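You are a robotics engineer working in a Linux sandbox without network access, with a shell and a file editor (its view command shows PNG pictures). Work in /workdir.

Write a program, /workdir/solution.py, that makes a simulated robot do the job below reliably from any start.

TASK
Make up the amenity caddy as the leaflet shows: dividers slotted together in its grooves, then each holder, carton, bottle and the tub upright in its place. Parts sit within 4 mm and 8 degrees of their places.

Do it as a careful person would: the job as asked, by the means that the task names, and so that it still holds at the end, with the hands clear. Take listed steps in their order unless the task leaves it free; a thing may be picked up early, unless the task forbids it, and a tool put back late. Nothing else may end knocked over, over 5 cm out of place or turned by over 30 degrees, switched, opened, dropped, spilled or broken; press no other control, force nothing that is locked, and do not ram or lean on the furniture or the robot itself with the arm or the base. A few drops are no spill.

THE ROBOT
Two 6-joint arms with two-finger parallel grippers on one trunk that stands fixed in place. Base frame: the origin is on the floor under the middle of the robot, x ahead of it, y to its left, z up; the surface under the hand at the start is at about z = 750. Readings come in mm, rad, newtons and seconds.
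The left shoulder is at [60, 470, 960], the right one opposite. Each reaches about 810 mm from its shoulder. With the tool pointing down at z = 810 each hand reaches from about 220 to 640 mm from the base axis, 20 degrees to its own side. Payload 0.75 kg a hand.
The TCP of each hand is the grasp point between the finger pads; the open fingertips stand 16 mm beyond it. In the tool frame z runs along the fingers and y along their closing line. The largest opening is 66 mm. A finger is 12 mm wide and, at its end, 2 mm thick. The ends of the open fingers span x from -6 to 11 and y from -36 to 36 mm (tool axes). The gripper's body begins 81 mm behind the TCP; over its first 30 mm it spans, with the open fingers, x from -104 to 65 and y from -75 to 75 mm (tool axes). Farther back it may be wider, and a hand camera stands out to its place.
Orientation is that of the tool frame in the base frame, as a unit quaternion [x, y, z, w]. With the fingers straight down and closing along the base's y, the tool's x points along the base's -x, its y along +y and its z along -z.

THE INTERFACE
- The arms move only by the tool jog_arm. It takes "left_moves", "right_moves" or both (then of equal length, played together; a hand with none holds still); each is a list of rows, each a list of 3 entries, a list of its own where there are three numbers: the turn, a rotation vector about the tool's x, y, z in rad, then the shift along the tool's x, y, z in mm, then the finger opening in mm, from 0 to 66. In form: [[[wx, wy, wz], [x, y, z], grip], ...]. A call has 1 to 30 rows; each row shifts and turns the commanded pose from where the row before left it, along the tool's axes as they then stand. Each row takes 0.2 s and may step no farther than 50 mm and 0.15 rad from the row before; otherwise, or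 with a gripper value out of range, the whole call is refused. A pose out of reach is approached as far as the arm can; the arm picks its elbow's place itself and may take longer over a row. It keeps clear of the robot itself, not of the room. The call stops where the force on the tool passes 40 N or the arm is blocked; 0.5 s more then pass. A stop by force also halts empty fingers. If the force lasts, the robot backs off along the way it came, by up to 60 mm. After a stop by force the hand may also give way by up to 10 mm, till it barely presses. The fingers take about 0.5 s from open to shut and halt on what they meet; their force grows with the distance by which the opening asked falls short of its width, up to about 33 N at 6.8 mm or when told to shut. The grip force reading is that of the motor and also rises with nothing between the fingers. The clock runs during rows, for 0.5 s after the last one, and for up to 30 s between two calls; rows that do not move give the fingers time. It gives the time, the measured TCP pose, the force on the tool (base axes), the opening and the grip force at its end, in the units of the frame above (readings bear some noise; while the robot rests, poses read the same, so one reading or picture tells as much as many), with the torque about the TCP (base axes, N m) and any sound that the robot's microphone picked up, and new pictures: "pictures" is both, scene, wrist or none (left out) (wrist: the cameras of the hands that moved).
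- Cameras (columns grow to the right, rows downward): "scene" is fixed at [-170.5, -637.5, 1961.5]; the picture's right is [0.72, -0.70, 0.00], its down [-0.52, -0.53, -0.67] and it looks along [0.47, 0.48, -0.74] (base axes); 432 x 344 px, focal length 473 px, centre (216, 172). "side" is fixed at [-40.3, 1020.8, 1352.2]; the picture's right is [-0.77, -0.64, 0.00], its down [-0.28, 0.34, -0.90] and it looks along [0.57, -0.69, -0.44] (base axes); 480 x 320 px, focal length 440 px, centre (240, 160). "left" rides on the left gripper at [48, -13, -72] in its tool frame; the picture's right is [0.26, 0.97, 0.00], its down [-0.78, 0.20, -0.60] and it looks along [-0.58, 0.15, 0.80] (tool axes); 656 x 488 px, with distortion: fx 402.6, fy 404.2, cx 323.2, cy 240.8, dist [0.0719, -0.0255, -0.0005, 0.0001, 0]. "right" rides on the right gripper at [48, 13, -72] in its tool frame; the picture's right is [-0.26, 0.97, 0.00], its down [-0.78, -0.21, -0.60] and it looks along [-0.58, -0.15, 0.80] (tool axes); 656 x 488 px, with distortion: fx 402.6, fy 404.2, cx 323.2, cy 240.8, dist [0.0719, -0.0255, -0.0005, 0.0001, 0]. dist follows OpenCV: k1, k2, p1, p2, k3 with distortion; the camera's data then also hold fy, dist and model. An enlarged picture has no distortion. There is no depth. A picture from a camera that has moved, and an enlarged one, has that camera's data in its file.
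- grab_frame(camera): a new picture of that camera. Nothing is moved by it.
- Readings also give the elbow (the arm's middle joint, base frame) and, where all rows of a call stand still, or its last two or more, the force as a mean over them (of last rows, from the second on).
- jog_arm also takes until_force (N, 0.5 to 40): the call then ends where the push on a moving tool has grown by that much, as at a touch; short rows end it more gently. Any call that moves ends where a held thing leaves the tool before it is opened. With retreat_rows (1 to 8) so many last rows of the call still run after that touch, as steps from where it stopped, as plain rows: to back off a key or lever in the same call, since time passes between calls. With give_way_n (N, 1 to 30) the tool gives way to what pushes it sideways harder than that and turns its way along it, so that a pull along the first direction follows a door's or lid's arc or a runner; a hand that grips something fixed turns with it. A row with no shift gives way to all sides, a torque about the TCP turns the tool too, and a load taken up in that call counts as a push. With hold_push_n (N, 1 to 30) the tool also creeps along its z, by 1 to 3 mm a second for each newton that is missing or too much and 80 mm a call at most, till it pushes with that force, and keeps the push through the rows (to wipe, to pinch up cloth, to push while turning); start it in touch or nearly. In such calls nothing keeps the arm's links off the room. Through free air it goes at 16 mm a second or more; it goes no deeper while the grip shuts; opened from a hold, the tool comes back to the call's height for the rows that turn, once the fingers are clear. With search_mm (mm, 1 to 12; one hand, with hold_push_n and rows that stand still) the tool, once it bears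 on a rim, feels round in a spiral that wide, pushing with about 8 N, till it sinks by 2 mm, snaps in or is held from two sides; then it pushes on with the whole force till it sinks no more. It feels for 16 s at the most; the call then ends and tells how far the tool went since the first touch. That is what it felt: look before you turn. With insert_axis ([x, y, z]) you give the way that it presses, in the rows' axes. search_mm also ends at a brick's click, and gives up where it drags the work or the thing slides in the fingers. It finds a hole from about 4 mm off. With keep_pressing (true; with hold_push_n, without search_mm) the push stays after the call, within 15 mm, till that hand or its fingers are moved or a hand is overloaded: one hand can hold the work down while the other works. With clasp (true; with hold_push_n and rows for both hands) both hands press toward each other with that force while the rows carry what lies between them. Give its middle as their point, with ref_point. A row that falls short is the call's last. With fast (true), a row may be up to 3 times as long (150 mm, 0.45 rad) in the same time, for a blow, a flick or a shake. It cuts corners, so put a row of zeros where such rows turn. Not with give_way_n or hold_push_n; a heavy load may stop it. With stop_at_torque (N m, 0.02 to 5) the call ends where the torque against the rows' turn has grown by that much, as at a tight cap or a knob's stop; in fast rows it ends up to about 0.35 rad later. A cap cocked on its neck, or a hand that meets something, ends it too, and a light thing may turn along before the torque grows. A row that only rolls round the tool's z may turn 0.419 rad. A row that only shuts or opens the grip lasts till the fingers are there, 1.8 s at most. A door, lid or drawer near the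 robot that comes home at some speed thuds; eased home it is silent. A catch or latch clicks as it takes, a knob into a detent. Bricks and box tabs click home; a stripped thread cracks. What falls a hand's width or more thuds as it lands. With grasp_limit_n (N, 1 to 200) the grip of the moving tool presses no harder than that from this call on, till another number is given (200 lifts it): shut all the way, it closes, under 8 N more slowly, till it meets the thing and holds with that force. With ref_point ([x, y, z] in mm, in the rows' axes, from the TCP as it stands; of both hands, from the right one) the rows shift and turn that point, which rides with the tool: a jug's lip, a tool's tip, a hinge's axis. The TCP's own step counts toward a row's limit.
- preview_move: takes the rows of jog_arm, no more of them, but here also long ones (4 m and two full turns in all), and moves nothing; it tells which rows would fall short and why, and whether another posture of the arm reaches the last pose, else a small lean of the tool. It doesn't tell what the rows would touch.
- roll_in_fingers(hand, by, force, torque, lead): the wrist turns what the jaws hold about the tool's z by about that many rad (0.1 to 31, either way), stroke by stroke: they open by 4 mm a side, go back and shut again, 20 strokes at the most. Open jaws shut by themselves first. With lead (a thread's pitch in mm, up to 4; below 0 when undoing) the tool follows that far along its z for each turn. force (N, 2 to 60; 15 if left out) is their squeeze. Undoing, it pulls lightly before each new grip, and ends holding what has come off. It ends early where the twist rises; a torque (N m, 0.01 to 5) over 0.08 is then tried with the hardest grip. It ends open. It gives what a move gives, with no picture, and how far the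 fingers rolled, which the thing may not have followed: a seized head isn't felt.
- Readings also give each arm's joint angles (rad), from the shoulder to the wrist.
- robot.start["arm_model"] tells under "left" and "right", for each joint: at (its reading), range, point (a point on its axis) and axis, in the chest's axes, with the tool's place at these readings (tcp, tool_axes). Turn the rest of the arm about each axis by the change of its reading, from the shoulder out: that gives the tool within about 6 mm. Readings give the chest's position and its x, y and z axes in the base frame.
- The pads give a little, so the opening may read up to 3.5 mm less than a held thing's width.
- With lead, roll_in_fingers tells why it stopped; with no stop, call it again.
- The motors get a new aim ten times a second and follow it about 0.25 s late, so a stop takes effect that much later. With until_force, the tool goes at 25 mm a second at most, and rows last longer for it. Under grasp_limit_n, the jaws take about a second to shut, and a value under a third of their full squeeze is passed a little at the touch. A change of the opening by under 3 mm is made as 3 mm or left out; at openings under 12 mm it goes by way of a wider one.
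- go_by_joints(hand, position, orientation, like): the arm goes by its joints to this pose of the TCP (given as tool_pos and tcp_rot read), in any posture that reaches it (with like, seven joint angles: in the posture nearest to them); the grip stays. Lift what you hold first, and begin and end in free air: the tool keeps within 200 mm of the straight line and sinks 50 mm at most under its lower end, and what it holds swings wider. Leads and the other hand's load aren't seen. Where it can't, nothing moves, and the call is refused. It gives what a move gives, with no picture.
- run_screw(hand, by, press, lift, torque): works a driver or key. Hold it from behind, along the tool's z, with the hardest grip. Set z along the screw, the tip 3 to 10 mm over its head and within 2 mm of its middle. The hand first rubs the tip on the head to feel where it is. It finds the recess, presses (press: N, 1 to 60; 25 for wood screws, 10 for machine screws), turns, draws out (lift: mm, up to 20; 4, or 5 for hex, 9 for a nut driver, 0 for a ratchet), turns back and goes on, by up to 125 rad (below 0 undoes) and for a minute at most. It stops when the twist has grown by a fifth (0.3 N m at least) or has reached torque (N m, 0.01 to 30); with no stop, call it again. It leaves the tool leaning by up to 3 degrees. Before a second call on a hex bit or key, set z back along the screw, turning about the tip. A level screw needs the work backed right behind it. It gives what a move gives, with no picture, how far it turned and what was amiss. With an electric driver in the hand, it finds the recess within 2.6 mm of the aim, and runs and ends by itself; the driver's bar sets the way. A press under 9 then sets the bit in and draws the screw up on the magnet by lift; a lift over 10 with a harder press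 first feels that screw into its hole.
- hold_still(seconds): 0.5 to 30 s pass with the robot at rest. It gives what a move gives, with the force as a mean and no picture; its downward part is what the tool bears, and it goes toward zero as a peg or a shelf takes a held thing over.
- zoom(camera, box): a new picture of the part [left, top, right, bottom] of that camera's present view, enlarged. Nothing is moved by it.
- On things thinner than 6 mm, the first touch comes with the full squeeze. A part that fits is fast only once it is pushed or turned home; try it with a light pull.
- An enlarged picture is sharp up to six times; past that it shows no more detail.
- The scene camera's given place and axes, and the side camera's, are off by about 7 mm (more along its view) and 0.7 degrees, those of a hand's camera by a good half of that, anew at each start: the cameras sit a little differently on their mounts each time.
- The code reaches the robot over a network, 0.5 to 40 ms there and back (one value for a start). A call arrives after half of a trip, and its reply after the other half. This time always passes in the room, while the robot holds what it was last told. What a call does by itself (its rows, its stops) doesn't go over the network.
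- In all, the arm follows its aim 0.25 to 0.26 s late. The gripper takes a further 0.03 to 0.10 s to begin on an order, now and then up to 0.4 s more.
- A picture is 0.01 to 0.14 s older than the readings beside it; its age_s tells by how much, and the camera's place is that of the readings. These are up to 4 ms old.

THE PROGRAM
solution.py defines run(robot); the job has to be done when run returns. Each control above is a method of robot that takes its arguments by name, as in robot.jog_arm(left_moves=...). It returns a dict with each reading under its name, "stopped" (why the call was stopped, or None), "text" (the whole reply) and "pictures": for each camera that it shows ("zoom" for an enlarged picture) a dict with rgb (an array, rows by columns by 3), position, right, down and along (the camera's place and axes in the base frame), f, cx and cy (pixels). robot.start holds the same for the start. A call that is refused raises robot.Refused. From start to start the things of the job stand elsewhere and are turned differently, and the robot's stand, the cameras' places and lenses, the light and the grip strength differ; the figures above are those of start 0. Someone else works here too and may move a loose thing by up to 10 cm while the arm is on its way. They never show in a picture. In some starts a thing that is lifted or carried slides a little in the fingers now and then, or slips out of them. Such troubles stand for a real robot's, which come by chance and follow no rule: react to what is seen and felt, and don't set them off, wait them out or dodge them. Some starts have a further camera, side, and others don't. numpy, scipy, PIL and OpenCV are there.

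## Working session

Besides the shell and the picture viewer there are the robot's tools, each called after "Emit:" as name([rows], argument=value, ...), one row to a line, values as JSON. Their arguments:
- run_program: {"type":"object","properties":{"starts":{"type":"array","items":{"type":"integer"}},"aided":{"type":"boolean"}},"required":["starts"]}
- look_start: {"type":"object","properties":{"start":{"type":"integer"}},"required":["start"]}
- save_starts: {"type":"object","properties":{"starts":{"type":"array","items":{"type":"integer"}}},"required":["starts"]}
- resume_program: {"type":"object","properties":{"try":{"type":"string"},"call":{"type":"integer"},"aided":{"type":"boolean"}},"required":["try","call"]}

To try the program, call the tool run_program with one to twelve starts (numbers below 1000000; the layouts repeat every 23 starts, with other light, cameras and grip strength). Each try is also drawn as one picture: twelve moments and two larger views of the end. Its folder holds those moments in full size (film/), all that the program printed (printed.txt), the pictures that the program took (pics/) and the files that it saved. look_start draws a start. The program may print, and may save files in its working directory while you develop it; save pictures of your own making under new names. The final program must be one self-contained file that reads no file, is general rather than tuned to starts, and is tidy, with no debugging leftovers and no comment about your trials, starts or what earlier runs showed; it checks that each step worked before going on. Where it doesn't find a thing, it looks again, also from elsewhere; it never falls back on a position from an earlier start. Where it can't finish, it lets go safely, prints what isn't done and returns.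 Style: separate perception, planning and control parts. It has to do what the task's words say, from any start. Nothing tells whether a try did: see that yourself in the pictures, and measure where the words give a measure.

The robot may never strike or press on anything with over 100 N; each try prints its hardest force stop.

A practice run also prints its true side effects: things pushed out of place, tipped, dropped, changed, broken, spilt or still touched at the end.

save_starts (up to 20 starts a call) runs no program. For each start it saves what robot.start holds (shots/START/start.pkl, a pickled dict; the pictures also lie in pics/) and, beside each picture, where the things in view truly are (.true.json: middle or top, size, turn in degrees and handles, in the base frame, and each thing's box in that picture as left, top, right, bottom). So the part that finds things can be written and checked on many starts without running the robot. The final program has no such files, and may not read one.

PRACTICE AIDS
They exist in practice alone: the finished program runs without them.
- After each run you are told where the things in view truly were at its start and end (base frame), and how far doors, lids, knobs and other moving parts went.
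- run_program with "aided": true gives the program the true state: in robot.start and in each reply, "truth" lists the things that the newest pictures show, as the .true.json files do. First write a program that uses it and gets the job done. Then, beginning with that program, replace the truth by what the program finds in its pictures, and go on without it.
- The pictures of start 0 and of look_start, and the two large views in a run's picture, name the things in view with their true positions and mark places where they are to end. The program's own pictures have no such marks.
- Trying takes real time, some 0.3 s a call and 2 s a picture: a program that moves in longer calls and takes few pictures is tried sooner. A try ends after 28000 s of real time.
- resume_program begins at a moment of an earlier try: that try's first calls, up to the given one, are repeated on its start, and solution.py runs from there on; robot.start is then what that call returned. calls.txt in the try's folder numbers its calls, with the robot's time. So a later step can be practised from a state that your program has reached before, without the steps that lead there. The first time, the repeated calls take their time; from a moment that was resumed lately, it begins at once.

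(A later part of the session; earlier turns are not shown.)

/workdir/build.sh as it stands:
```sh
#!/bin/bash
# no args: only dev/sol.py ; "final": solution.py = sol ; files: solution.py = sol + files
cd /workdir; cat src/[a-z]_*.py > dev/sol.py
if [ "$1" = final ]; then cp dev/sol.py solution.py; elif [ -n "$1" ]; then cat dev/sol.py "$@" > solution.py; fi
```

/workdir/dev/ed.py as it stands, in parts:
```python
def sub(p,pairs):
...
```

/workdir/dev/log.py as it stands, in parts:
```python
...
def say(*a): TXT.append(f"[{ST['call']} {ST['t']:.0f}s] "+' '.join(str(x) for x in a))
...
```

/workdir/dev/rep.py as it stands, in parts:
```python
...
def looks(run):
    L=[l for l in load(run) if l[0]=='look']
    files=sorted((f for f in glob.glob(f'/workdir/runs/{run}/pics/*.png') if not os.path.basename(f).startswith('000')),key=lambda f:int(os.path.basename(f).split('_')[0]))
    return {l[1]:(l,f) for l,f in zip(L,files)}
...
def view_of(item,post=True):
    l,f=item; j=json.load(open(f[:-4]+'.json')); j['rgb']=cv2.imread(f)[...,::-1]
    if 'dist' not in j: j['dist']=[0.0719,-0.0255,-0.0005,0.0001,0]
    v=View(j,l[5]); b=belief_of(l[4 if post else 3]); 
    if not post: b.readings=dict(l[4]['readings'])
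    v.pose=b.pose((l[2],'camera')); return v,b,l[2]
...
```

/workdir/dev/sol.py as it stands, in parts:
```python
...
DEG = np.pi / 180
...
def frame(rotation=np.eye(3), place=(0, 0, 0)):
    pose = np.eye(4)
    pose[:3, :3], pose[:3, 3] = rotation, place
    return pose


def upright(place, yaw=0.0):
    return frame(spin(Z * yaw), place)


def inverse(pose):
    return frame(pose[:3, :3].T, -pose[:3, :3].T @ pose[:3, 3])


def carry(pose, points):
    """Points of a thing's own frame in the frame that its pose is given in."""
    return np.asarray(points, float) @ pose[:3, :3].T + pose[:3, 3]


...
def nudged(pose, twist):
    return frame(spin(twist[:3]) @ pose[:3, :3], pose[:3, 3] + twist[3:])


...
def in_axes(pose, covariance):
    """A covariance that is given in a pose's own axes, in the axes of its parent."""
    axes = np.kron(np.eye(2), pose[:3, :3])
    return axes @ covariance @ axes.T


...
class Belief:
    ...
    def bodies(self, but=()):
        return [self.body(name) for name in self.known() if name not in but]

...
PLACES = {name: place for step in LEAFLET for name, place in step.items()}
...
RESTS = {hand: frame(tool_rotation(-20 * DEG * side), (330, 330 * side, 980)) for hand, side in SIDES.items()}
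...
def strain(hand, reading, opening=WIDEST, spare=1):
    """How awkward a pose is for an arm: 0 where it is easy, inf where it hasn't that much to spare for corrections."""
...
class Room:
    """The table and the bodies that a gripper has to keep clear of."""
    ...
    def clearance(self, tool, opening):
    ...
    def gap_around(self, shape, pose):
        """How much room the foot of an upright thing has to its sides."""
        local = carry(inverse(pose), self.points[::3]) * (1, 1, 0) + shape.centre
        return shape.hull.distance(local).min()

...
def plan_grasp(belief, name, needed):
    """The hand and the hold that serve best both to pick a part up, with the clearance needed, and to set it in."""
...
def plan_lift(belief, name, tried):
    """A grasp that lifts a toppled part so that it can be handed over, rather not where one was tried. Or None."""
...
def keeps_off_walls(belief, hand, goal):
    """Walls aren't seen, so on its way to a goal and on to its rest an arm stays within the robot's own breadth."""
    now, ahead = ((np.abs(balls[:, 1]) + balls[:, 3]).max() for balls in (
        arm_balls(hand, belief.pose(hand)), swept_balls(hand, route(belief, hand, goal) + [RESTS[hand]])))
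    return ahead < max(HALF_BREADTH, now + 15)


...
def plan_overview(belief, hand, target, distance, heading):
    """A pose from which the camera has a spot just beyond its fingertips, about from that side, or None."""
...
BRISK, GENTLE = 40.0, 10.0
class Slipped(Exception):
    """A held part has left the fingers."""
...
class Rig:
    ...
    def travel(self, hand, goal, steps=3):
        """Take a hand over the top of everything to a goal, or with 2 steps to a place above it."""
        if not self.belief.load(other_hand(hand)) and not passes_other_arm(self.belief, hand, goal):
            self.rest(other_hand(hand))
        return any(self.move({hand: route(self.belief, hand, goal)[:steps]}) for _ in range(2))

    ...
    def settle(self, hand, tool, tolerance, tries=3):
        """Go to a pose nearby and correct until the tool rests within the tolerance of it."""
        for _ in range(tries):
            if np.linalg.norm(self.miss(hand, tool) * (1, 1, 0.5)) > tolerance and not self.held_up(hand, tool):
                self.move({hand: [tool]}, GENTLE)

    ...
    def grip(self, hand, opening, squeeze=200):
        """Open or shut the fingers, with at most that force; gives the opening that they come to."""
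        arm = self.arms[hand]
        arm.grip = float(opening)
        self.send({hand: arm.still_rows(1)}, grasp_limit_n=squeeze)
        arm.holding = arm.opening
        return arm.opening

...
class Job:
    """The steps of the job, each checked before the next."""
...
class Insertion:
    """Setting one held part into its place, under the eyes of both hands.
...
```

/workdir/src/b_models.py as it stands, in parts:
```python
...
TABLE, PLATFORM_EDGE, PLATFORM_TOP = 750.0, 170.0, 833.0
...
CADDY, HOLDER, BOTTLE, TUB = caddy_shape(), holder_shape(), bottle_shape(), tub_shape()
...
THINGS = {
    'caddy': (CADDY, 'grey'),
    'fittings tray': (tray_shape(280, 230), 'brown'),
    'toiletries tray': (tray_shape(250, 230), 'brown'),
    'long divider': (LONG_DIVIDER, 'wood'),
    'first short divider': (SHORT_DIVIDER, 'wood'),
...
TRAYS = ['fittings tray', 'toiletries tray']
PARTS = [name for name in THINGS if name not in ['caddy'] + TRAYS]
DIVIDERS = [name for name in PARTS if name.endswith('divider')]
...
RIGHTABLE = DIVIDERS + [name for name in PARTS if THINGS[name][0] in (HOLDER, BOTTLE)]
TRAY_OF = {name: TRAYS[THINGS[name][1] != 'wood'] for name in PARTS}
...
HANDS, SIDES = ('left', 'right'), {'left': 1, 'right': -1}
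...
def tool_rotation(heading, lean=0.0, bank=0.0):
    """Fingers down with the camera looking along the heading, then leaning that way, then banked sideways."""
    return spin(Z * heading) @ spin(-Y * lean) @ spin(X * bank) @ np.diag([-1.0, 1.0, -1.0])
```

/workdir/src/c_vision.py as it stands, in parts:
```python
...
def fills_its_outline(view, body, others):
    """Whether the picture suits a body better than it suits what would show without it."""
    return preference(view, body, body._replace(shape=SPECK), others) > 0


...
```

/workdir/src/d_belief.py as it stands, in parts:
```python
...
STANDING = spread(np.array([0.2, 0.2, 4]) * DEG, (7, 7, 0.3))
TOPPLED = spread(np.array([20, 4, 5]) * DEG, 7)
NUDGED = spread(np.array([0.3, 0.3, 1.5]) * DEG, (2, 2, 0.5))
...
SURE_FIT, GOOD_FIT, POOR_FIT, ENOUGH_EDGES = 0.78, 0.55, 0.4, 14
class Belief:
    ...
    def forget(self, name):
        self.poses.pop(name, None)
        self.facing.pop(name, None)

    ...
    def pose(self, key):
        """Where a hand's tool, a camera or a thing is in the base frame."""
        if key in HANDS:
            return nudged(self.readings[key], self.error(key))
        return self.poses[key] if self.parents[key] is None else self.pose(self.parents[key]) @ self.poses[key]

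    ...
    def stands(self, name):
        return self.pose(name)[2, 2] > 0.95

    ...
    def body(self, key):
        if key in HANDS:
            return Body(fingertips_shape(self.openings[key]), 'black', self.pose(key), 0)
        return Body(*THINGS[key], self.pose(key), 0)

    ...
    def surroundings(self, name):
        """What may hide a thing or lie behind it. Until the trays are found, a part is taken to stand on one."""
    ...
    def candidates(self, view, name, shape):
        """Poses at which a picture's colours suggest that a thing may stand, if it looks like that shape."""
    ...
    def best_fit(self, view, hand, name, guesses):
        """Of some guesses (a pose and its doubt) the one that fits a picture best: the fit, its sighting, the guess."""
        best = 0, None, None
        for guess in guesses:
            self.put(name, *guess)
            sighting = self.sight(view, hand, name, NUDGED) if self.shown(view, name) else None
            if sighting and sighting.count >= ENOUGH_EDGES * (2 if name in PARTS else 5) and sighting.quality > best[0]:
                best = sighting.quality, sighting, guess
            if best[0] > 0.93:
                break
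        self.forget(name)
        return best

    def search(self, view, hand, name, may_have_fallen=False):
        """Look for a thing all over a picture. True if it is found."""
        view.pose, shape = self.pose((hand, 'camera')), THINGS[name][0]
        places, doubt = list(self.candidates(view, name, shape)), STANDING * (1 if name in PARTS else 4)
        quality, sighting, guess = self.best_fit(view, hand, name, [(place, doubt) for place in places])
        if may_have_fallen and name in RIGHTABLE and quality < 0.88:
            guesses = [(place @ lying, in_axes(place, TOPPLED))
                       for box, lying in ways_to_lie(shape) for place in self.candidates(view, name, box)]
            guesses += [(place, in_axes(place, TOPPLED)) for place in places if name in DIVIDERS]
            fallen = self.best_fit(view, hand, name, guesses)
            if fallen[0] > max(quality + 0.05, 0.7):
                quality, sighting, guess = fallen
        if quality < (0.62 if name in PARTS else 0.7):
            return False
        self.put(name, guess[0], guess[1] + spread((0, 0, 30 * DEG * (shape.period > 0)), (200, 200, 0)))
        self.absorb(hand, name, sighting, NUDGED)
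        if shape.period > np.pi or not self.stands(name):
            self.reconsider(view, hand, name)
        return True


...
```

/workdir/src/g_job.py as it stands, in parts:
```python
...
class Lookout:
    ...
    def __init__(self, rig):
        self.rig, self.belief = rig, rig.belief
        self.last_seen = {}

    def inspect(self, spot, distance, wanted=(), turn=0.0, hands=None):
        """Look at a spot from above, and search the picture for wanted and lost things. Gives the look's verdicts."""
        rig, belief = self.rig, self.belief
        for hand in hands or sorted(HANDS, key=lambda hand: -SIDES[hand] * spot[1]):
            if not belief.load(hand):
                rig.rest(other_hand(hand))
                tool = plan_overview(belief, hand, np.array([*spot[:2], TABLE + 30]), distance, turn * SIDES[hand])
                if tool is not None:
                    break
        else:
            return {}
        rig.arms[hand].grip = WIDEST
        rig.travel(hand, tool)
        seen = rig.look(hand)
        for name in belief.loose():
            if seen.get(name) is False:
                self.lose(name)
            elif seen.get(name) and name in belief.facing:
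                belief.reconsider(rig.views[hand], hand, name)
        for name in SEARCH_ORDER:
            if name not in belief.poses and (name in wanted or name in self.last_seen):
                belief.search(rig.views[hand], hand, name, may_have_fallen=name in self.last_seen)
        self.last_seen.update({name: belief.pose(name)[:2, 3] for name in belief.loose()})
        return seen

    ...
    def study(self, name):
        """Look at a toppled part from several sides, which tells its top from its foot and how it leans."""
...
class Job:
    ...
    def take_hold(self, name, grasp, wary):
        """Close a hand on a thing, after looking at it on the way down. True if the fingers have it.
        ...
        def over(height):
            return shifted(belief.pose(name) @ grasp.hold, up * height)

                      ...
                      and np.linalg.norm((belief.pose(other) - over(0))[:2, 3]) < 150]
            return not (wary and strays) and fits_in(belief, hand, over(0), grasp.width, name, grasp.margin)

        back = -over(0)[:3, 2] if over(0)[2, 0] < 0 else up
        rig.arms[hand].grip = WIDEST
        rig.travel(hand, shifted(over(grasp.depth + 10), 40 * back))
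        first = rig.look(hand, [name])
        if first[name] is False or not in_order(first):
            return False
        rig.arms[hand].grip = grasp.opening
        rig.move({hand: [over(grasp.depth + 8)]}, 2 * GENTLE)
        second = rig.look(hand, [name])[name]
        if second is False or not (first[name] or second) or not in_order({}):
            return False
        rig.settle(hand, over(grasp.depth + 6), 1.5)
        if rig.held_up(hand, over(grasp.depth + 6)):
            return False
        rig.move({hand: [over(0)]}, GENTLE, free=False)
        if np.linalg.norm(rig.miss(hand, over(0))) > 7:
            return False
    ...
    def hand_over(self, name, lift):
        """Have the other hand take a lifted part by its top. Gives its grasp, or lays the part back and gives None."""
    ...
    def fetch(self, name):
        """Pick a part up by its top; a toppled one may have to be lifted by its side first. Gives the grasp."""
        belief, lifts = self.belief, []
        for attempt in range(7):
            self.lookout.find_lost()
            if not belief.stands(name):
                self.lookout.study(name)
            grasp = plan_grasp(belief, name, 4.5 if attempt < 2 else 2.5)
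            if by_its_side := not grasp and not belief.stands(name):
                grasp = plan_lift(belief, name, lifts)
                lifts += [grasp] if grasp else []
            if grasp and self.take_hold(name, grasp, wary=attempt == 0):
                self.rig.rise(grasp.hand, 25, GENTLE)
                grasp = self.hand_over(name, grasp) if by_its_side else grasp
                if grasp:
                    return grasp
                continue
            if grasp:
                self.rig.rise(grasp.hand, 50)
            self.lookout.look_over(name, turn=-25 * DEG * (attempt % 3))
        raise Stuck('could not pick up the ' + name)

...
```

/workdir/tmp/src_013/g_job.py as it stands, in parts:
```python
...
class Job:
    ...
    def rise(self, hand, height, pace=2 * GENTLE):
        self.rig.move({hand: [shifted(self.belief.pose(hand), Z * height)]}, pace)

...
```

```bash
cd /workdir && python3 - <<'EOF'
import sys; sys.path.insert(0,'dev')
from ed import sub
sub('d_belief.py',[("np.array([20, 4, 5]) * DEG, 7)","np.array([20, 7, 5]) * DEG, 7)"),
("""            if sighting and sighting.count >= ENOUGH_EDGES * (2 if name in PARTS else 5) and sighting.quality > best[0]:
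                best = sighting.quality, sighting, guess
""","""            if sighting and sighting.count >= ENOUGH_EDGES * (2 if name in PARTS else 5) and sighting.quality > best[0]:
                fitted = self.body(name)._replace(pose=nudged(guess[0], sighting.twist))
                if fills_its_outline(view, fitted, self.surroundings(name)):
                    best = sighting.quality, sighting, guess
"""),
("""        if may_have_fallen and name in RIGHTABLE and quality < 0.88:
            guesses = [(place @ lying, in_axes(place, TOPPLED))
                       for box, lying in ways_to_lie(shape) for place in self.candidates(view, name, box)]
            guesses += [(place, in_axes(place, TOPPLED)) for place in places if name in DIVIDERS]
            fallen""","""        if may_have_fallen and quality < 0.88:
            guesses = [(place, in_axes(place, TOPPLED)) for place in places]
            for box, lying in ways_to_lie(shape) if name in RIGHTABLE else ():
                guesses += [(place @ lying, in_axes(place, TOPPLED)) for place in self.candidates(view, name, box)]
            fallen""")])
sub('g_job.py',[("        self.last_seen = {}\n","        self.last_seen, self.handled = {}, set()\n"),
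("may_have_fallen=name in self.last_seen","may_have_fallen=name in self.handled"),
("""            return False
        rig.settle(hand, over(grasp.depth + 6), 1.5)
""","""            return False
        self.lookout.handled |= {name} & set(PARTS)
        rig.settle(hand, over(grasp.depth + 6), 1.5)
"""),
("""            if not belief.stands(name):
                self.lookout.study(name)
            grasp = plan_grasp(belief, name, 4.5 if attempt < 2 else 2.5)
            if by_its_side := not grasp and not belief.stands(name):
                grasp = plan_lift(belief, name, lifts)
                lifts += [grasp] if grasp else []
            if grasp and self.take_hold(name, grasp, wary=attempt == 0):
                self.rig.rise(grasp.hand, 25, GENTLE)
                grasp = self.hand_over(name, grasp) if by_its_side else grasp
""","""            if not belief.stands(name):
                self.lookout.study(name)
            lift = None if belief.stands(name) else plan_lift(belief, name, lifts)
            lifts += [lift] if lift else []
            grasp = lift or plan_grasp(belief, name, 4.5 if attempt < 2 else 2.5)
            if grasp and self.take_hold(name, grasp, wary=attempt == 0):
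                self.rig.rise(grasp.hand, 25, GENTLE)
                grasp = self.hand_over(name, lift) if lift else grasp
"""),
("Pick a part up by its top; a toppled one may have to be lifted by its side first. Gives the grasp.","Pick a part up by its top; a toppled one is lifted by its side and handed over. Gives the grasp.")])
EOF
./build.sh; cat > tmp/d4.py <<'EOF'
import sys; sys.path.insert(0,'/workdir/dev')
from rep import *
np.set_printoptions(precision=1,suppress=True)
def fix(b): b.facing={}; return b
for run,name,calls in (('022_start118','first holder',(170,174,176,178,184)),('022_start119','first holder',(236,238)),('022_start116','first holder',(195,)),('022_start117','first holder',(192,)),('017_start111','first holder',(245,247,249,251)),
   ('022_start116','shampoo',(241,243)),('022_start117','shampoo',(240,242)),('022_start117','conditioner',(363,365)),('022_start116','conditioner',(312,))):
    LL=looks(run)
    for c in calls:
        v,b,h=view_of(LL[c]); b.forget(name); fix(b); t=time.time()
        r=b.search(v,h,name,True)
        print(run,c,name,r,*((carry(b.pose(name),THINGS[name][0].centre),f"t{np.degrees(np.arccos(b.pose(name)[2,2])):.0f}",b.facing.get(name)) if r else ()),f'{time.time()-t:.1f}s')
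EOF
(OMP_NUM_THREADS=1 python3 tmp/d4.py > tmp/d4.txt 2>&1 &) ; OMP_NUM_THREADS=1 python3 tmp/d2.py 019 divider; cat tmp/d4.txt
```

```text
== 019_start0 first short divider [408.0, 354.0, 780.0] -90.0 28
   search True [419. 353. 773.] tilt 36 z[ 0.6 -0. ] x[ 0. -1.] sd [3. 3. 3.] f[  0. -19.  -8.  -9.] q0.96/82 1.0s
   review True [414. 351. 780.] tilt 36 z[ 0.6 -0. ] x[-0. -1.] sd [2. 2. 1.] f[  0. -73. -55. -50.] q0.99/88 0.2s
   review True [413. 351. 780.] tilt 36 z[ 0.6 -0. ] x[-0. -1.] sd [1. 1. 1.] f[   0. -105.  -72.  -73.] q0.94/89 0.4s
== 019_start12 second short divider [463.0, 455.0, 780.0] -92.0 21
   search True [471. 456. 776.] tilt 20 z[ 0.3 -0.1] x[-0. -1.] sd [2. 2. 1.] f[  0. -54. -55. -60.] q0.92/81 0.9s
   review True [467. 456. 780.] tilt 19 z[ 0.3 -0. ] x[-0. -1.] sd [1. 1. 1.] f[   0. -130. -143. -149.] q0.98/87 0.2s
   review True [467. 456. 780.] tilt 19 z[ 0.3 -0. ] x[-0. -1.] sd [1. 1. 0.] f[   0. -202. -218. -235.] q0.96/89 0.4s
== 019_start12 long divider [542.0, 385.0, 767.0] -90.0 49
   search True [542. 385. 768.] tilt 43 z[ 0.7 -0. ] x[ 0. -1.] sd [2. 4. 2.] f[  0. -23. -47. -44.] q0.87/118 4.6s
   review True [541. 357. 768.] tilt 44 z[0.7 0. ] x[0. 1.] sd [1. 2. 1.] f[  0. -43. -61. -56.] q0.65/118 0.5s
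   review True [541. 385. 768.] tilt 45 z[0.7 0. ] x[ 0. -1.] sd [0. 2. 0.] f[   0. -200. -234. -220.] q0.95/169 0.7s
== 019_start19 second short divider [427.0, 499.0, 761.0] -89.0 76
   search True [433. 497. 761.] tilt 79 z[-1. -0.] x[ 0. -1.] sd [2. 1. 1.] f[  0. -25. -28. -29.] q0.86/88 1.6s
   review True [432. 496. 764.] tilt 79 z[-1. -0.] x[ 0. -1.] sd [1. 1. 1.] f[  0. -73. -78. -78.] q0.79/89 0.2s
   review True [432. 497. 763.] tilt 79 z[-1. -0.] x[ 0. -1.] sd [1. 1. 0.] f[   0. -155. -158. -165.] q0.75/89 0.4s
== 019_start19 long divider [481.0, 420.0, 760.0] -90.0 90
   search True [489. 418. 760.] tilt 91 z[-1.  0.] x[-0. -1.] sd [1. 2. 1.] f[  0. -67. -78. -75.] q0.95/128 3.9s
   review True [488. 418. 761.] tilt 91 z[-1.  0.] x[-0. -1.] sd [1. 1. 0.] f[   0. -186. -195. -197.] q0.89/131 0.4s
   review True [488. 418. 761.] tilt 91 z[-1.  0.] x[-0. -1.] sd [0. 1. 0.] f[   0. -429. -452. -436.] q0.88/128 0.5s
== 019_start2 long divider [466.0, 333.0, 757.0] -71.0 90
   search True [468. 331. 759.] tilt 90 z[1.  0.3] x[ 0.3 -1. ] sd [3. 2. 2.] f[  0. -68. -72. -79.] q0.92/147 3.3s
   review True [468. 332. 759.] tilt 90 z[1.  0.3] x[ 0.3 -1. ] sd [1. 1. 1.] f[   0. -173. -170. -190.] q0.97/150 0.6s
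   review True [467. 332. 759.] tilt 90 z[1.  0.3] x[ 0.3 -1. ] sd [1. 1. 0.] f[   0. -357. -378. -381.] q0.87/147 0.4s
== 019_start20 long divider [455.0, 373.0, 766.0] -83.0 90
   search True [451. 375. 762.] tilt 49 z[0.7 0.1] x[ 0.1 -1. ] sd [2. 4. 1.] f[  0. -83. -57. -47.] q0.81/137 2.7s
   review True [452. 376. 762.] tilt 51 z[0.8 0.1] x[ 0.1 -1. ] sd [1. 3. 1.] f[   0. -190. -123. -107.] q0.79/139 0.6s
   review True [452. 375. 762.] tilt 53 z[0.8 0.1] x[ 0.1 -1. ] sd [1. 2. 1.] f[   0. -361. -275. -226.] q0.77/140 0.7s
== 019_start31 long divider [432.0, 371.0, 757.0] -93.0 90
   search True [432. 371. 759.] tilt 90 z[-1.   0.1] x[-0.1 -1. ] sd [1. 2. 1.] f[   0.  -97. -128. -123.] q0.97/96 5.6s
   review True [432. 371. 758.] tilt 90 z[-1.   0.1] x[-0.1 -1. ] sd [1. 1. 0.] f[   0. -196. -254. -254.] q0.95/89 0.4s
   review True [432. 371. 758.] tilt 89 z[-1.   0.1] x[-0.1 -1. ] sd [0. 1. 0.] f[   0. -453. -537. -524.] q0.90/104 0.4s
== 019_start4 long divider [451.0, 410.0, 775.0] -91.0 2
   search True [465. 415. 772.] tilt 0 z[-0. -0.] x[-0.1 -1. ] sd [0. 0. 0.] f[  0. -60.   0.   0.] q0.97/170 1.2s
   review True [464. 416. 772.] tilt 0 z[-0.  0.] x[-0.1 -1. ] sd [0. 0. 0.] f[   0. -160.    0.    0.] q0.91/170 0.5s
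   review True [464. 416. 772.] tilt 0 z[-0.  0.] x[-0.1 -1. ] sd [0. 0. 0.] f[   0. -256.    0.    0.] q0.90/166 0.3s
== 019_start7 first short divider [404.0, 265.0, 770.0] -89.0 90
   search True [410. 264. 762.] tilt 90 z[1. 0.] x[ 0. -1.] sd [3. 2. 2.] f[  0. -45. -39. -40.] q0.83/83 1.3s
   review True [406. 263. 767.] tilt 90 z[1. 0.] x[ 0. -1.] sd [1. 1. 1.] f[  0. -97. -86. -85.] q0.79/90 0.2s
   review True [404. 264. 769.] tilt 89 z[1. 0.] x[ 0. -1.] sd [1. 1. 0.] f[   0. -166. -149. -151.] q0.68/89 0.5s
```

```bash
cd /workdir && sleep 20; cat tmp/d4.txt; cat tmp/p6.py; cat > tmp/p7.py <<'EOF'
# overview feasibility over the table, with the limits
import sys; sys.path.insert(0,'/workdir/dev')
from rep import *
LL=looks('018_start122'); k=sorted(LL)[10]; v,b,h=view_of(LL[k])
for hh in HANDS: b.readings[hh]=RESTS[hh]
for dist,turn in ((500,0),(500,-25),(450,-50),(410,-25),(330,-50),(300,-90),(300,40)):
    print(dist,turn)
    for x in (600,500,400,300,230):
        row=''
        for y in (-560,-480,-400,-320,-160,0,160,320,400,480,560):
            for hand in sorted(HANDS,key=lambda hand:-SIDES[hand]*y):
                t=plan_overview(b,hand,np.array([x,y,TABLE+30]),dist,turn*DEG*SIDES[hand])
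                if t is not None: break
            row+= '     -    ' if t is None else f" {hand[0]}{np.degrees(np.arctan2(-t[1,0],-t[0,0])):4.0f}/{np.degrees(np.arcsin(t[2,0]*-1)):3.0f} "
        print('  ',x,row)
EOF
OMP_NUM_THREADS=1 python3 tmp/p7.py
```

```text
022_start118 170 first holder True [351.2 341.1 779.6] t11 None 0.7s
022_start118 174 first holder True [351.  342.3 779.5] t11 None 2.6s
022_start118 176 first holder False 2.6s
022_start118 178 first holder True [352.  343.5 778.3] t11 None 1.0s
022_start118 184 first holder True [359.9 340.5 781.3] t11 None 0.8s
022_start119 236 first holder True [461.7 292.9 776.8] t22 [   0.     0.  -721.5 -721.5] 1.1s
022_start119 238 first holder True [462.9 292.  778.1] t21 [   0.     0.  -586.7 -586.7] 3.4s
022_start116 195 first holder True [351.2 272.8 779.4] t10 None 0.7s
022_start117 192 first holder True [433.1 399.  782.3] t13 None 0.6s
017_start111 245 first holder True [607.3 526.1 785.6] t89 [   0.     0.  -256.3 -256.3] 3.2s
017_start111 247 first holder True [606.8 525.6 786.4] t88 [   0.     0.  -284.8 -284.8] 2.3s
017_start111 249 first holder True [582.  497.8 815.9] t78 [  0.    0.  -19.9 -19.9] 3.7s
017_start111 251 first holder True [608.2 526.1 784.4] t89 [   0.     0.  -265.1 -265.1] 3.1s
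022_start116 241 shampoo True [ 441.6 -398.6  772.1] t85 [  0.    0.  -40.4 -40.4] 1.8s
022_start116 243 shampoo True [ 439.7 -398.6  773.5] t85 [  0.   0. -57. -57.] 2.3s
022_start117 240 shampoo True [ 414.  -402.9  760.8] t91 [  0.    0.  -82.8 -82.8] 1.6s
022_start117 242 shampoo True [ 413.  -402.8  763. ] t89 [   0.     0.  -112.7 -112.7] 1.3s
022_start117 363 conditioner True [ 334.5 -268.   763.9] t93 [  0.    0.  -77.8 -77.8] 1.4s
022_start117 365 conditioner True [ 340.6 -266.3  753.9] t98 [  0.    0.  -90.6 -90.6] 1.8s
022_start116 312 conditioner True [ 281.2 -505.7  761.7] t91 [  0.    0.  -97.8 -97.8] 1.5s
import sys; sys.path.insert(0,'dev'); sys.path.insert(0,'tmp')
from p1 import *
rng=np.random.default_rng(0)
for s in (0,19,9):
  for n in ('long divider','first short divider','second holder','lotion'):
    for k in range(3):
        B,V,P=belief_for(s)
        B.poses['caddy']=upright((300,0,TABLE),-90*DEG)
        for m in PLACES:
            if m==n: break
            B.put(m,PLACES[m][1],STANDING,PLACES[m][0])
        sh=THINGS[n][0]; box,ly=list(ways_to_lie(sh))[0]
        yaw=yaw_of(P[n])+rng.choice([0,np.pi])+rng.normal()*8*DEG if n in DIVIDERS else rng.uniform(0,6.28)
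        B.put(n,upright(P[n][:3,3]+(-15*(n in DIVIDERS),0,0),yaw)@ly,STANDING)
        for h in HANDS: B.readings[h]=RESTS[h]
        t=time.time(); g=plan_grasp(B,n,4.5); t1=time.time()-t
        out=f"{s} {n[:10]:10} z{B.pose(n)[:2,2].round(1)} direct {g and g.hand[0]+descr(g.hand,B.pose(n)@g.hold)} {t1:.1f}s"
        t=time.time(); l=plan_lift(B,n,[]); t1=time.time()-t
        if l:
            tool,c=plan_meeting(B,l.hand,n,l.hold)
            out+=f" | lift {l.hand[0]} {carry(l.hold,FINGERTIP).round()} {descr(l.hand,B.pose(n)@l.hold)} {t1:.1f}s meet {c:.1f} {joints_for(l.hand,tool)[3:].round(1)}"
            B.readings[l.hand]=tool; B.openings[l.hand]=l.width; B.put(n,inverse(l.hold),STANDING,l.hand)
            t=time.time(); g=plan_grasp(B,n,3); t1=time.time()-t
            out+=f" tilt {np.degrees(np.arccos(B.pose(n)[2,2])):.0f} take "+(f"{carry(g.hold,FINGERTIP).round()} l{np.degrees(np.arccos(-g.hold[2,2])):.0f} c{Room([B.veil(l.hand)]).clearance(B.pose(n)@g.hold,g.opening):.0f} {joints_for(g.hand,B.pose(n)@g.hold)[3:].round(1)} gap{gap_between(arm_balls(l.hand,tool)[7:],arm_balls(g.hand,B.pose(n)@g.hold)[7:]):.0f}" if g else 'NONE')+f" {t1:.1f}s"
        else: out+=' | NO LIFT'
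        print(out)
500 0
   600  r  -0/ 10  r  -0/ 10  r  -0/ 10  r  -0/ 10  r  -0/ 20  l -15/ 30  l  -0/ 20  l  -0/ 10  l  -0/ 10  l  -0/ 10  l  -0/ 10 
   500  r  -0/ 10  r  -0/ 10  r  -0/ 10  r  -0/ 10  r  -0/ 10  l -15/ 20  l  -0/ 20  l  -0/ 10  l  -0/ 10  l  -0/ 10  l  -0/ 10 
   400  r  -0/ -0  r  -0/ -0  r  -0/ -0  r  -0/ 10  r  -0/ 10  l -15/ 20  l  -0/ 10  l  -0/ 10  l  -0/ -0  l  -0/ -0  l  -0/ -0 
   300  r -30/ -0  r -30/ -0  r -15/ -0  r  -0/ -0  r  -0/ 10  l -15/ 20  l  -0/ 10  l  -0/ -0  l  15/ -0  l  30/ -0  l  30/ -0 
   230  r -60/ -0  r -60/-10  r -30/-10  r -15/ -0  r  -0/ 10  l -15/ 30  l  -0/ 10  l  15/ -0  l  30/ -0  l  60/ -0  l  60/ -0 
500 -25
   600  r  -5/ 10  r  10/ 10  r  25/ 10  r  25/ 10  r  25/ 10  l -25/ 20  l -25/ 10  l -25/ 10  l -25/ 10  l -10/ 10  l   5/ 10 
   500  r  -5/ 10  r  25/ -0  r  25/ 10  r  25/ 10  r  25/ 10  l -25/ 20  l -25/ 10  l -25/ 10  l -25/ 10  l -25/ -0  l   5/ 10 
   400  r  -5/ -0  r  25/ -0  r  25/ -0  r  25/ -0  r  25/ 10  l -25/ 20  l -25/ 10  l -25/ -0  l -25/ -0  l -25/ -0  l   5/ -0 
   300  r -35/ -0  r -35/ -0  r -20/ -0  r  -5/ 10  r  25/ 10  l -25/ 10  l -25/ 10  l   5/ 10  l  20/ -0  l  35/ -0  l  35/ -0 
   230  r -50/ -0  r -50/ -0  r -35/-10  r  -5/ -0  r  25/ 10  l -25/ 20  l -25/ 10  l   5/ -0  l  35/-10  l  50/ -0  l  65/ -0 
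450 -50
   600  r -10/ 10  r  20/ 10  r  35/ 10  r  50/ 10  r  50/ 10  l -50/ 20  l -50/ 10  l -50/ 10  l -35/ 10  l -20/ 10  l  10/ 10 
   500  r -10/ 10  r  50/-10  r  50/ -0  r  50/ 10  r  50/ 10  l -50/ 10  l -50/ 10  l -50/ 10  l -50/ -0  l -50/-10  l  10/ 10 
   400  r  80/-30  r  50/-10  r  50/ -0  r  50/ 10  r  50/ 10  l -50/ 10  l -50/ 10  l -50/ 10  l -50/ -0  l -50/-10  l -80/-30 
   300  r  80/-30  r  50/-10  r  50/ -0  r  65/ -0  r  50/ -0  l -50/ 10  l -50/ -0  l -65/ -0  l -50/ -0  l -50/-10  l -50/-20 
   230  r  95/-30  r  65/-10  r  80/-10  r  35/-10  r  50/ -0  l -50/ 10  l -50/ -0  l -35/-10  l -95/-10  l -65/-10  l -95/-30 
410 -25
   600  r  -5/ 10  r  25/ -0  r  25/ 10  r  25/ 10  r  25/ 10  l -25/ 20  l -25/ 10  l -25/ 10  l -25/ 10  l -25/ -0  l   5/ 10 
   500  r  -5/ 10  r  25/ -0  r  25/ 10  r  25/ 10  r  25/ 10  l -25/ 20  l -25/ 10  l -25/ 10  l -25/ 10  l -25/ -0  l   5/ 10 
   400  r  -5/ 10  r  25/ -0  r  25/ 10  r  25/ 10  r  25/ 10  l -25/ 10  l -25/ 10  l -25/ 10  l -25/ 10  l -25/ -0  l   5/ 10 
   300  r  25/-20  r  25/-10  r  25/-10  r  10/ -0  r  25/ 10  l -25/ 10  l -25/ 10  l -10/ -0  l -25/ -0  l -25/-10  l -25/-20 
   230  r  25/-20  r  25/-10  r  10/-10  r  25/-10  r  25/ 10  l -25/ 10  l -25/ 10  l -25/-10  l -10/-10  l -25/-10  l -25/-20 
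330 -50
   600  r -10/ 10  r  35/ -0  r  50/ 10  r  50/ 10  r  50/ 10  l -50/ 20  l -50/ 10  l -50/ 10  l -50/ 10  l -35/ -0  l  10/ 10 
   500  r  50/-20  r  35/ -0  r  50/ 10  r  50/ 10  r  50/ 10  l -50/ 10  l -50/ 10  l -50/ 10  l -50/ 10  l -35/ -0  l -50/-20 
   400  r  50/-20  r  35/ -0  r  50/ 10  r  50/ 10  r  50/ 10  l -50/ 10  l -50/ 10  l -50/ 10  l -50/ 10  l -35/ -0  l -50/-20 
   300  r  50/-20  r  35/ -0  r  50/ -0  r  50/ -0  r  50/ 10  l -50/ 10  l -50/ 10  l -50/ -0  l -50/ -0  l -35/ -0  l -50/-20 
   230  r  50/-20  r  50/-10  r  50/-10  r  50/-10  r  50/ 10  l -50/ 10  l -50/ 10  l -50/-10  l -50/-10  l -50/-10  l -50/-20 
300 -90
   600  r 105/-30  r  45/ -0  r  75/ 10  r  90/ 10  r  75/ 20  l -75/ 30  l -75/ 20  l -75/ 10  l -75/ 10  l -45/ -0  l-105/-30 
   500  r  90/-30  r  90/-10  r  90/ -0  r  90/ 10  r  90/ 10  l -90/ 20  l -90/ 10  l -90/ 10  l -90/ -0  l -90/-10  l -90/-30 
   400  r  90/-30  r  90/-10  r  90/ -0  r  90/ 10  r  90/ 10  l -90/ 10  l -90/ 10  l -90/ 10  l -90/ -0  l -90/-10  l -90/-30 
   300  r  90/-30  r  90/-10  r  90/ -0  r  90/ 10  r  90/ 10  l -90/ 10  l -90/ 10  l -90/ 10  l -90/ -0  l -90/-10  l -90/-30 
   230  r  90/-30  r  90/-10  r  90/ -0  r  90/ 10  r  90/ 10  l -90/ 10  l -90/ 10  l -90/ 10  l -90/ -0  l -90/-10  l -90/-30 
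300 40
   600  r -40/ 10  r -40/ 10  r -40/ 10  r -40/ 20  r -10/ 30  l -20/ 30  l  10/ 30  l  40/ 20  l  40/ 10  l  40/ 10  l  40/ 10 
   500  r -40/ 10  r -40/ 10  r -40/ 10  r -40/ 10  r -25/ 20  l  -5/ 30  l  25/ 20  l  40/ 10  l  40/ 10  l  40/ 10  l  40/ 10 
   400  r -40/ 10  r -40/ 10  r -40/ 10  r -40/ 10  r -40/ 10  l  -5/ 20  l  40/ 10  l  40/ 10  l  40/ 10  l  40/ 10  l  40/ 10 
   300  r -40/ 10  r -40/ 10  r -40/ 10  r -40/ 10  r -40/ 10  l  -5/ 20  l  40/ 10  l  40/ 10  l  40/ 10  l  40/ 10  l  40/ 10 
   230  r -40/ -0  r -40/ -0  r -40/ 10  r -40/ 10  r -40/ 10  l  55/-20  l  40/ 10  l  40/ 10  l  40/ 10  l  40/ -0  l  40/ -0 
```

```bash
cd /workdir && awk 'length>120{print FILENAME":"FNR}' src/*.py; cat > dev/x7.py <<'EOF'
# topple holders and bottles once after lifting, in a shortened job
_once=set(); _r=Insertion.run; _rng=[None]
DROP=['first holder','shampoo','tub','soap']
for _n in ['second holder','shower cap','dental kit','conditioner','shower gel','lotion']+DIVIDERS[1:]*0: PLACES.pop(_n)
def _run_ins(self):
    rig,belief,h,name=self.rig,self.belief,self.hand,self.name
    if _rng[0] is None: _rng[0]=np.random.default_rng(int(abs(rig.robot.start['left_tool_pos'][0]*10+rig.robot.start['right_tool_pos'][1]*7)))
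    rng=_rng[0]
    if name in DROP and name not in _once:
        _once.add(name)
        room=Room(belief.bodies(but=[name]+TRAYS)); here=belief.pose(h); best=None
        ty=belief.pose(TRAY_OF[name])[1,3]; tx=belief.pose(TRAY_OF[name])[0,3]
        for _ in range(6000):
            spot=np.array([rng.uniform(330,520),ty+rng.uniform(-160,120)*SIDES[h],TABLE])
            bank={'first holder':72,'shampoo':55}.get(name,0)
            if not bank: spot[1]=ty-SIDES[h]*(125+rng.uniform(-8,8))
            if room.gap_around(BOTTLE,upright(spot))<(45 if bank else 25): continue
            part=frame(tool_rotation(rng.uniform(-np.pi,np.pi),0,rng.choice([-1,1])*bank*DEG)@(here[:3,:3].T@belief.pose(name)[:3,:3]),spot+Z*(rng.uniform(60,100) if bank else 40))
            tool=part@inverse(belief.poses[name])
            if strain(h,tool,spare=2)<3 and Room(belief.bodies(but=[name])).clearance(tool,66)>12 and keeps_off_walls(belief,h,tool): best=tool; break
        if best is None: print('no topple',name); return _r(self)
        rig.travel(h,best)
        say('DROP',name,belief.pose(name)[:3,3]); print('DROP',name)
        rig.grip(h,66); raise Slipped(h)
    return _r(self)
Insertion.run=_run_ins
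Job.push_caddy_back=lambda *a: None
EOF
./build.sh dev/log.py dev/x7.py && python3 -c "import solution"
```

```text
src/e_planning.py:69
```

Emit:
run_program(starts=[118,119,121,122])

```text
start 118: the program ran to its end; ended at 657 s after 402 calls; force stops 0; side effects: none; picture: runs/023_start118/film.png
truly, at the start (base frame, mm): amenity caddy middle [526.0, -13.0, 772.0], turned 90.0 degrees; long divider middle [467.0, 291.0, 772.0], turned -89.0 degrees; short divider middle [405.0, 358.0, 772.0], turned -89.0 degrees; short divider middle [408.0, 222.0, 772.0], turned -89.0 degrees; bottle holder middle [531.0, 350.0, 779.0], turned -98.0 degrees; bottle holder middle [547.0, 232.0, 779.0], turned -89.0 degrees; orange shampoo bottle middle [550.0, -324.0, 802.0], turned -90.0 degrees; white conditioner bottle middle [550.0, -208.0, 802.0], turned -90.0 degrees; green shower gel bottle middle [550.0, -382.0, 802.0], turned -90.0 degrees; pink lotion bottle middle [550.0, -266.0, 802.0], turned -90.0 degrees; blue dental kit carton middle [412.0, -350.0, 789.0], turned -90.0 degrees; yellow shower cap carton middle [412.0, -240.0, 789.0], turned -90.0 degrees; purple soap carton middle [472.0, -227.0, 786.0], turned -138.0 degrees; teal cotton pad tub middle [480.0, -350.0, 792.0], turned -90.0 degrees; toiletries tray middle [480.0, -295.0, 755.0], turned -90.0 degrees; fittings tray middle [484.0, 291.0, 759.0], turned -89.0 degrees
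truly, at the end (base frame, mm): amenity caddy middle [306.0, -10.0, 772.0], turned 91.0 degrees; long divider middle [317.0, -10.0, 777.0], turned 91.0 degrees; short divider middle [307.0, -40.0, 777.0], turned -179.0 degrees; short divider middle [306.0, 47.0, 777.0], turned -179.0 degrees; bottle holder middle [530.0, 350.0, 779.0], turned -98.0 degrees; bottle holder middle [288.0, -86.0, 784.0], turned 91.0 degrees; orange shampoo bottle middle [554.0, -346.0, 802.0], turned -89.0 degrees; white conditioner bottle middle [552.0, -230.0, 802.0], turned -89.0 degrees; green shower gel bottle middle [555.0, -404.0, 802.0], turned -89.0 degrees; pink lotion bottle middle [553.0, -288.0, 802.0], turned -89.0 degrees; blue dental kit carton middle [416.0, -374.0, 789.0], turned -89.0 degrees; yellow shower cap carton middle [415.0, -264.0, 789.0], turned -89.0 degrees; purple soap carton middle [497.0, -163.0, 766.0], turned -179.0 degrees; teal cotton pad tub middle [285.0, 78.0, 797.0], turned 1.0 degrees; fittings tray middle [484.0, 291.0, 759.0], turned -89.0 degrees; toiletries tray middle [484.0, -320.0, 755.0], turned -89.0 degrees
DROP first holder
DROP tub
DROP soap
Not done: could not pick up the soap. Parts not in their places: soap, shampoo
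calls 402 pics 139 sim 657s real 1915s cpu 81s

start 119: the program ran to its end; ended at 603 s after 398 calls; force stops 0; side effects: none; picture: runs/023_start119/film.png
truly, at the start (base frame, mm): amenity caddy middle [533.0, 143.0, 772.0], turned -93.0 degrees; long divider middle [464.0, 435.0, 772.0], turned -90.0 degrees; short divider middle [404.0, 503.0, 772.0], turned -90.0 degrees; short divider middle [403.0, 367.0, 772.0], turned -90.0 degrees; bottle holder middle [546.0, 510.0, 779.0], turned -18.0 degrees; bottle holder middle [525.0, 394.0, 779.0], turned -100.0 degrees; orange shampoo bottle middle [550.0, -174.0, 802.0], turned -90.0 degrees; white conditioner bottle middle [550.0, -58.0, 802.0], turned -90.0 degrees; green shower gel bottle middle [550.0, -232.0, 802.0], turned -90.0 degrees; pink lotion bottle middle [550.0, -116.0, 802.0], turned -90.0 degrees; blue dental kit carton middle [412.0, -200.0, 789.0], turned -90.0 degrees; yellow shower cap carton middle [412.0, -90.0, 789.0], turned -90.0 degrees; purple soap carton middle [487.0, -65.0, 786.0], turned -139.0 degrees; teal cotton pad tub middle [472.0, -151.0, 792.0], turned -11.0 degrees; toiletries tray middle [480.0, -145.0, 755.0], turned -90.0 degrees; fittings tray middle [482.0, 435.0, 759.0], turned -91.0 degrees
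truly, at the end (base frame, mm): amenity caddy middle [298.0, 2.0, 772.0], turned -91.0 degrees; long divider middle [288.0, 2.0, 777.0], turned -91.0 degrees; short divider middle [299.0, 32.0, 777.0], turned -1.0 degrees; short divider middle [298.0, -56.0, 777.0], turned -1.0 degrees; bottle holder middle [547.0, 510.0, 779.0], turned -18.0 degrees; bottle holder middle [320.0, 76.0, 784.0], turned 89.0 degrees; orange shampoo bottle middle [493.0, 0.0, 765.0], turned -83.0 degrees; white conditioner bottle middle [550.0, -58.0, 802.0], turned -90.0 degrees; green shower gel bottle middle [550.0, -232.0, 802.0], turned -90.0 degrees; pink lotion bottle middle [550.0, -116.0, 802.0], turned -90.0 degrees; blue dental kit carton middle [412.0, -200.0, 789.0], turned -90.0 degrees; yellow shower cap carton middle [412.0, -90.0, 789.0], turned -90.0 degrees; purple soap carton middle [267.0, -84.0, 791.0], turned -91.0 degrees; teal cotton pad tub middle [319.0, -86.0, 797.0], turned -13.0 degrees; folded teal t-shirt middle [505.0, -448.0, 781.0], turned -89.0 degrees; fittings tray middle [483.0, 435.0, 759.0], turned -90.0 degrees
DROP first holder
no topple tub
no topple soap
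DROP shampoo
Not done: could not pick up the shampoo. Parts not in their places: shampoo
calls 398 pics 148 sim 603s real 1845s cpu 62s

start 121: the program ran to its end; ended at 448 s after 277 calls; force stops 0; side effects: none; picture: runs/023_start121/film.png
truly, at the start (base frame, mm): amenity caddy middle [530.0, 29.0, 772.0], turned -84.0 degrees; long divider middle [462.0, 340.0, 772.0], turned -90.0 degrees; short divider middle [402.0, 408.0, 772.0], turned -90.0 degrees; short divider middle [402.0, 272.0, 772.0], turned -90.0 degrees; bottle holder middle [542.0, 400.0, 779.0], turned -90.0 degrees; bottle holder middle [542.0, 280.0, 779.0], turned -90.0 degrees; orange shampoo bottle middle [556.0, -282.0, 802.0], turned -89.0 degrees; white conditioner bottle middle [554.0, -166.0, 802.0], turned -89.0 degrees; green shower gel bottle middle [557.0, -340.0, 802.0], turned -89.0 degrees; pink lotion bottle middle [555.0, -224.0, 802.0], turned -89.0 degrees; blue dental kit carton middle [418.0, -310.0, 789.0], turned -89.0 degrees; yellow shower cap carton middle [416.0, -200.0, 789.0], turned -89.0 degrees; purple soap carton middle [484.0, -194.0, 786.0], turned -89.0 degrees; teal cotton pad tub middle [486.0, -309.0, 792.0], turned -89.0 degrees; toiletries tray middle [485.0, -254.0, 755.0], turned -89.0 degrees; fittings tray middle [480.0, 340.0, 759.0], turned -90.0 degrees
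truly, at the end (base frame, mm): amenity caddy middle [309.0, 34.0, 772.0], turned -87.0 degrees; long divider middle [299.0, 33.0, 777.0], turned -87.0 degrees; short divider middle [308.0, 63.0, 777.0], turned 3.0 degrees; short divider middle [312.0, -24.0, 777.0], turned 3.0 degrees; bottle holder middle [541.0, 400.0, 779.0], turned -90.0 degrees; bottle holder middle [326.0, 108.0, 784.0], turned -87.0 degrees; orange shampoo bottle middle [556.0, -282.0, 802.0], turned -89.0 degrees; white conditioner bottle middle [554.0, -166.0, 802.0], turned -89.0 degrees; green shower gel bottle middle [557.0, -340.0, 802.0], turned -89.0 degrees; pink lotion bottle middle [555.0, -224.0, 802.0], turned -89.0 degrees; blue dental kit carton middle [418.0, -310.0, 789.0], turned -89.0 degrees; yellow shower cap carton middle [416.0, -200.0, 789.0], turned -89.0 degrees; purple soap carton middle [484.0, -194.0, 786.0], turned -89.0 degrees; teal cotton pad tub middle [506.0, -72.0, 776.0], turned -2.0 degrees; fittings tray middle [479.0, 340.0, 759.0], turned -90.0 degrees; toiletries tray middle [485.0, -254.0, 755.0], turned -89.0 degrees
DROP first holder
DROP tub
Not done: did not find the tub. Parts not in their places: tub, soap, shampoo
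calls 277 pics 103 sim 448s real 1369s cpu 47s

start 122: the program ran to its end; ended at 564 s after 348 calls; force stops 0; side effects: none; picture: runs/023_start122/film.png
truly, at the start (base frame, mm): amenity caddy middle [511.0, 54.0, 772.0], turned -86.0 degrees; long divider middle [462.0, 340.0, 772.0], turned -90.0 degrees; short divider middle [402.0, 408.0, 772.0], turned -90.0 degrees; short divider middle [402.0, 272.0, 772.0], turned -90.0 degrees; bottle holder middle [542.0, 400.0, 779.0], turned -90.0 degrees; bottle holder middle [532.0, 303.0, 779.0], turned -20.0 degrees; orange shampoo bottle middle [550.0, -274.0, 802.0], turned -90.0 degrees; white conditioner bottle middle [550.0, -158.0, 802.0], turned -90.0 degrees; green shower gel bottle middle [550.0, -332.0, 802.0], turned -90.0 degrees; pink lotion bottle middle [550.0, -216.0, 802.0], turned -90.0 degrees; blue dental kit carton middle [412.0, -300.0, 789.0], turned -90.0 degrees; yellow shower cap carton middle [412.0, -190.0, 789.0], turned -90.0 degrees; purple soap carton middle [480.0, -185.0, 786.0], turned -90.0 degrees; teal cotton pad tub middle [480.0, -300.0, 792.0], turned -90.0 degrees; toiletries tray middle [480.0, -245.0, 755.0], turned -90.0 degrees; fittings tray middle [480.0, 340.0, 759.0], turned -90.0 degrees
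truly, at the end (base frame, mm): amenity caddy middle [294.0, 1.0, 772.0], turned -90.0 degrees; long divider middle [284.0, 1.0, 777.0], turned -90.0 degrees; short divider middle [294.0, 30.0, 777.0], turned 0.0 degrees; short divider middle [294.0, -58.0, 777.0], turned 0.0 degrees; bottle holder middle [545.0, 401.0, 779.0], turned -90.0 degrees; bottle holder middle [316.0, 76.0, 784.0], turned -90.0 degrees; orange shampoo bottle middle [550.0, -274.0, 802.0], turned -90.0 degrees; white conditioner bottle middle [550.0, -158.0, 802.0], turned -90.0 degrees; green shower gel bottle middle [550.0, -332.0, 802.0], turned -90.0 degrees; pink lotion bottle middle [550.0, -216.0, 802.0], turned -90.0 degrees; blue dental kit carton middle [412.0, -300.0, 789.0], turned -90.0 degrees; yellow shower cap carton middle [412.0, -190.0, 789.0], turned -90.0 degrees; purple soap carton middle [480.0, -185.0, 786.0], turned -90.0 degrees; teal cotton pad tub middle [500.0, -60.0, 776.0], turned 179.0 degrees; fittings tray middle [480.0, 340.0, 759.0], turned -90.0 degrees; toiletries tray middle [480.0, -245.0, 755.0], turned -90.0 degrees
DROP first holder
DROP tub
Not done: did not find the tub. Parts not in their places: tub, soap, shampoo
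calls 348 pics 123 sim 564s real 1684s cpu 60s
```

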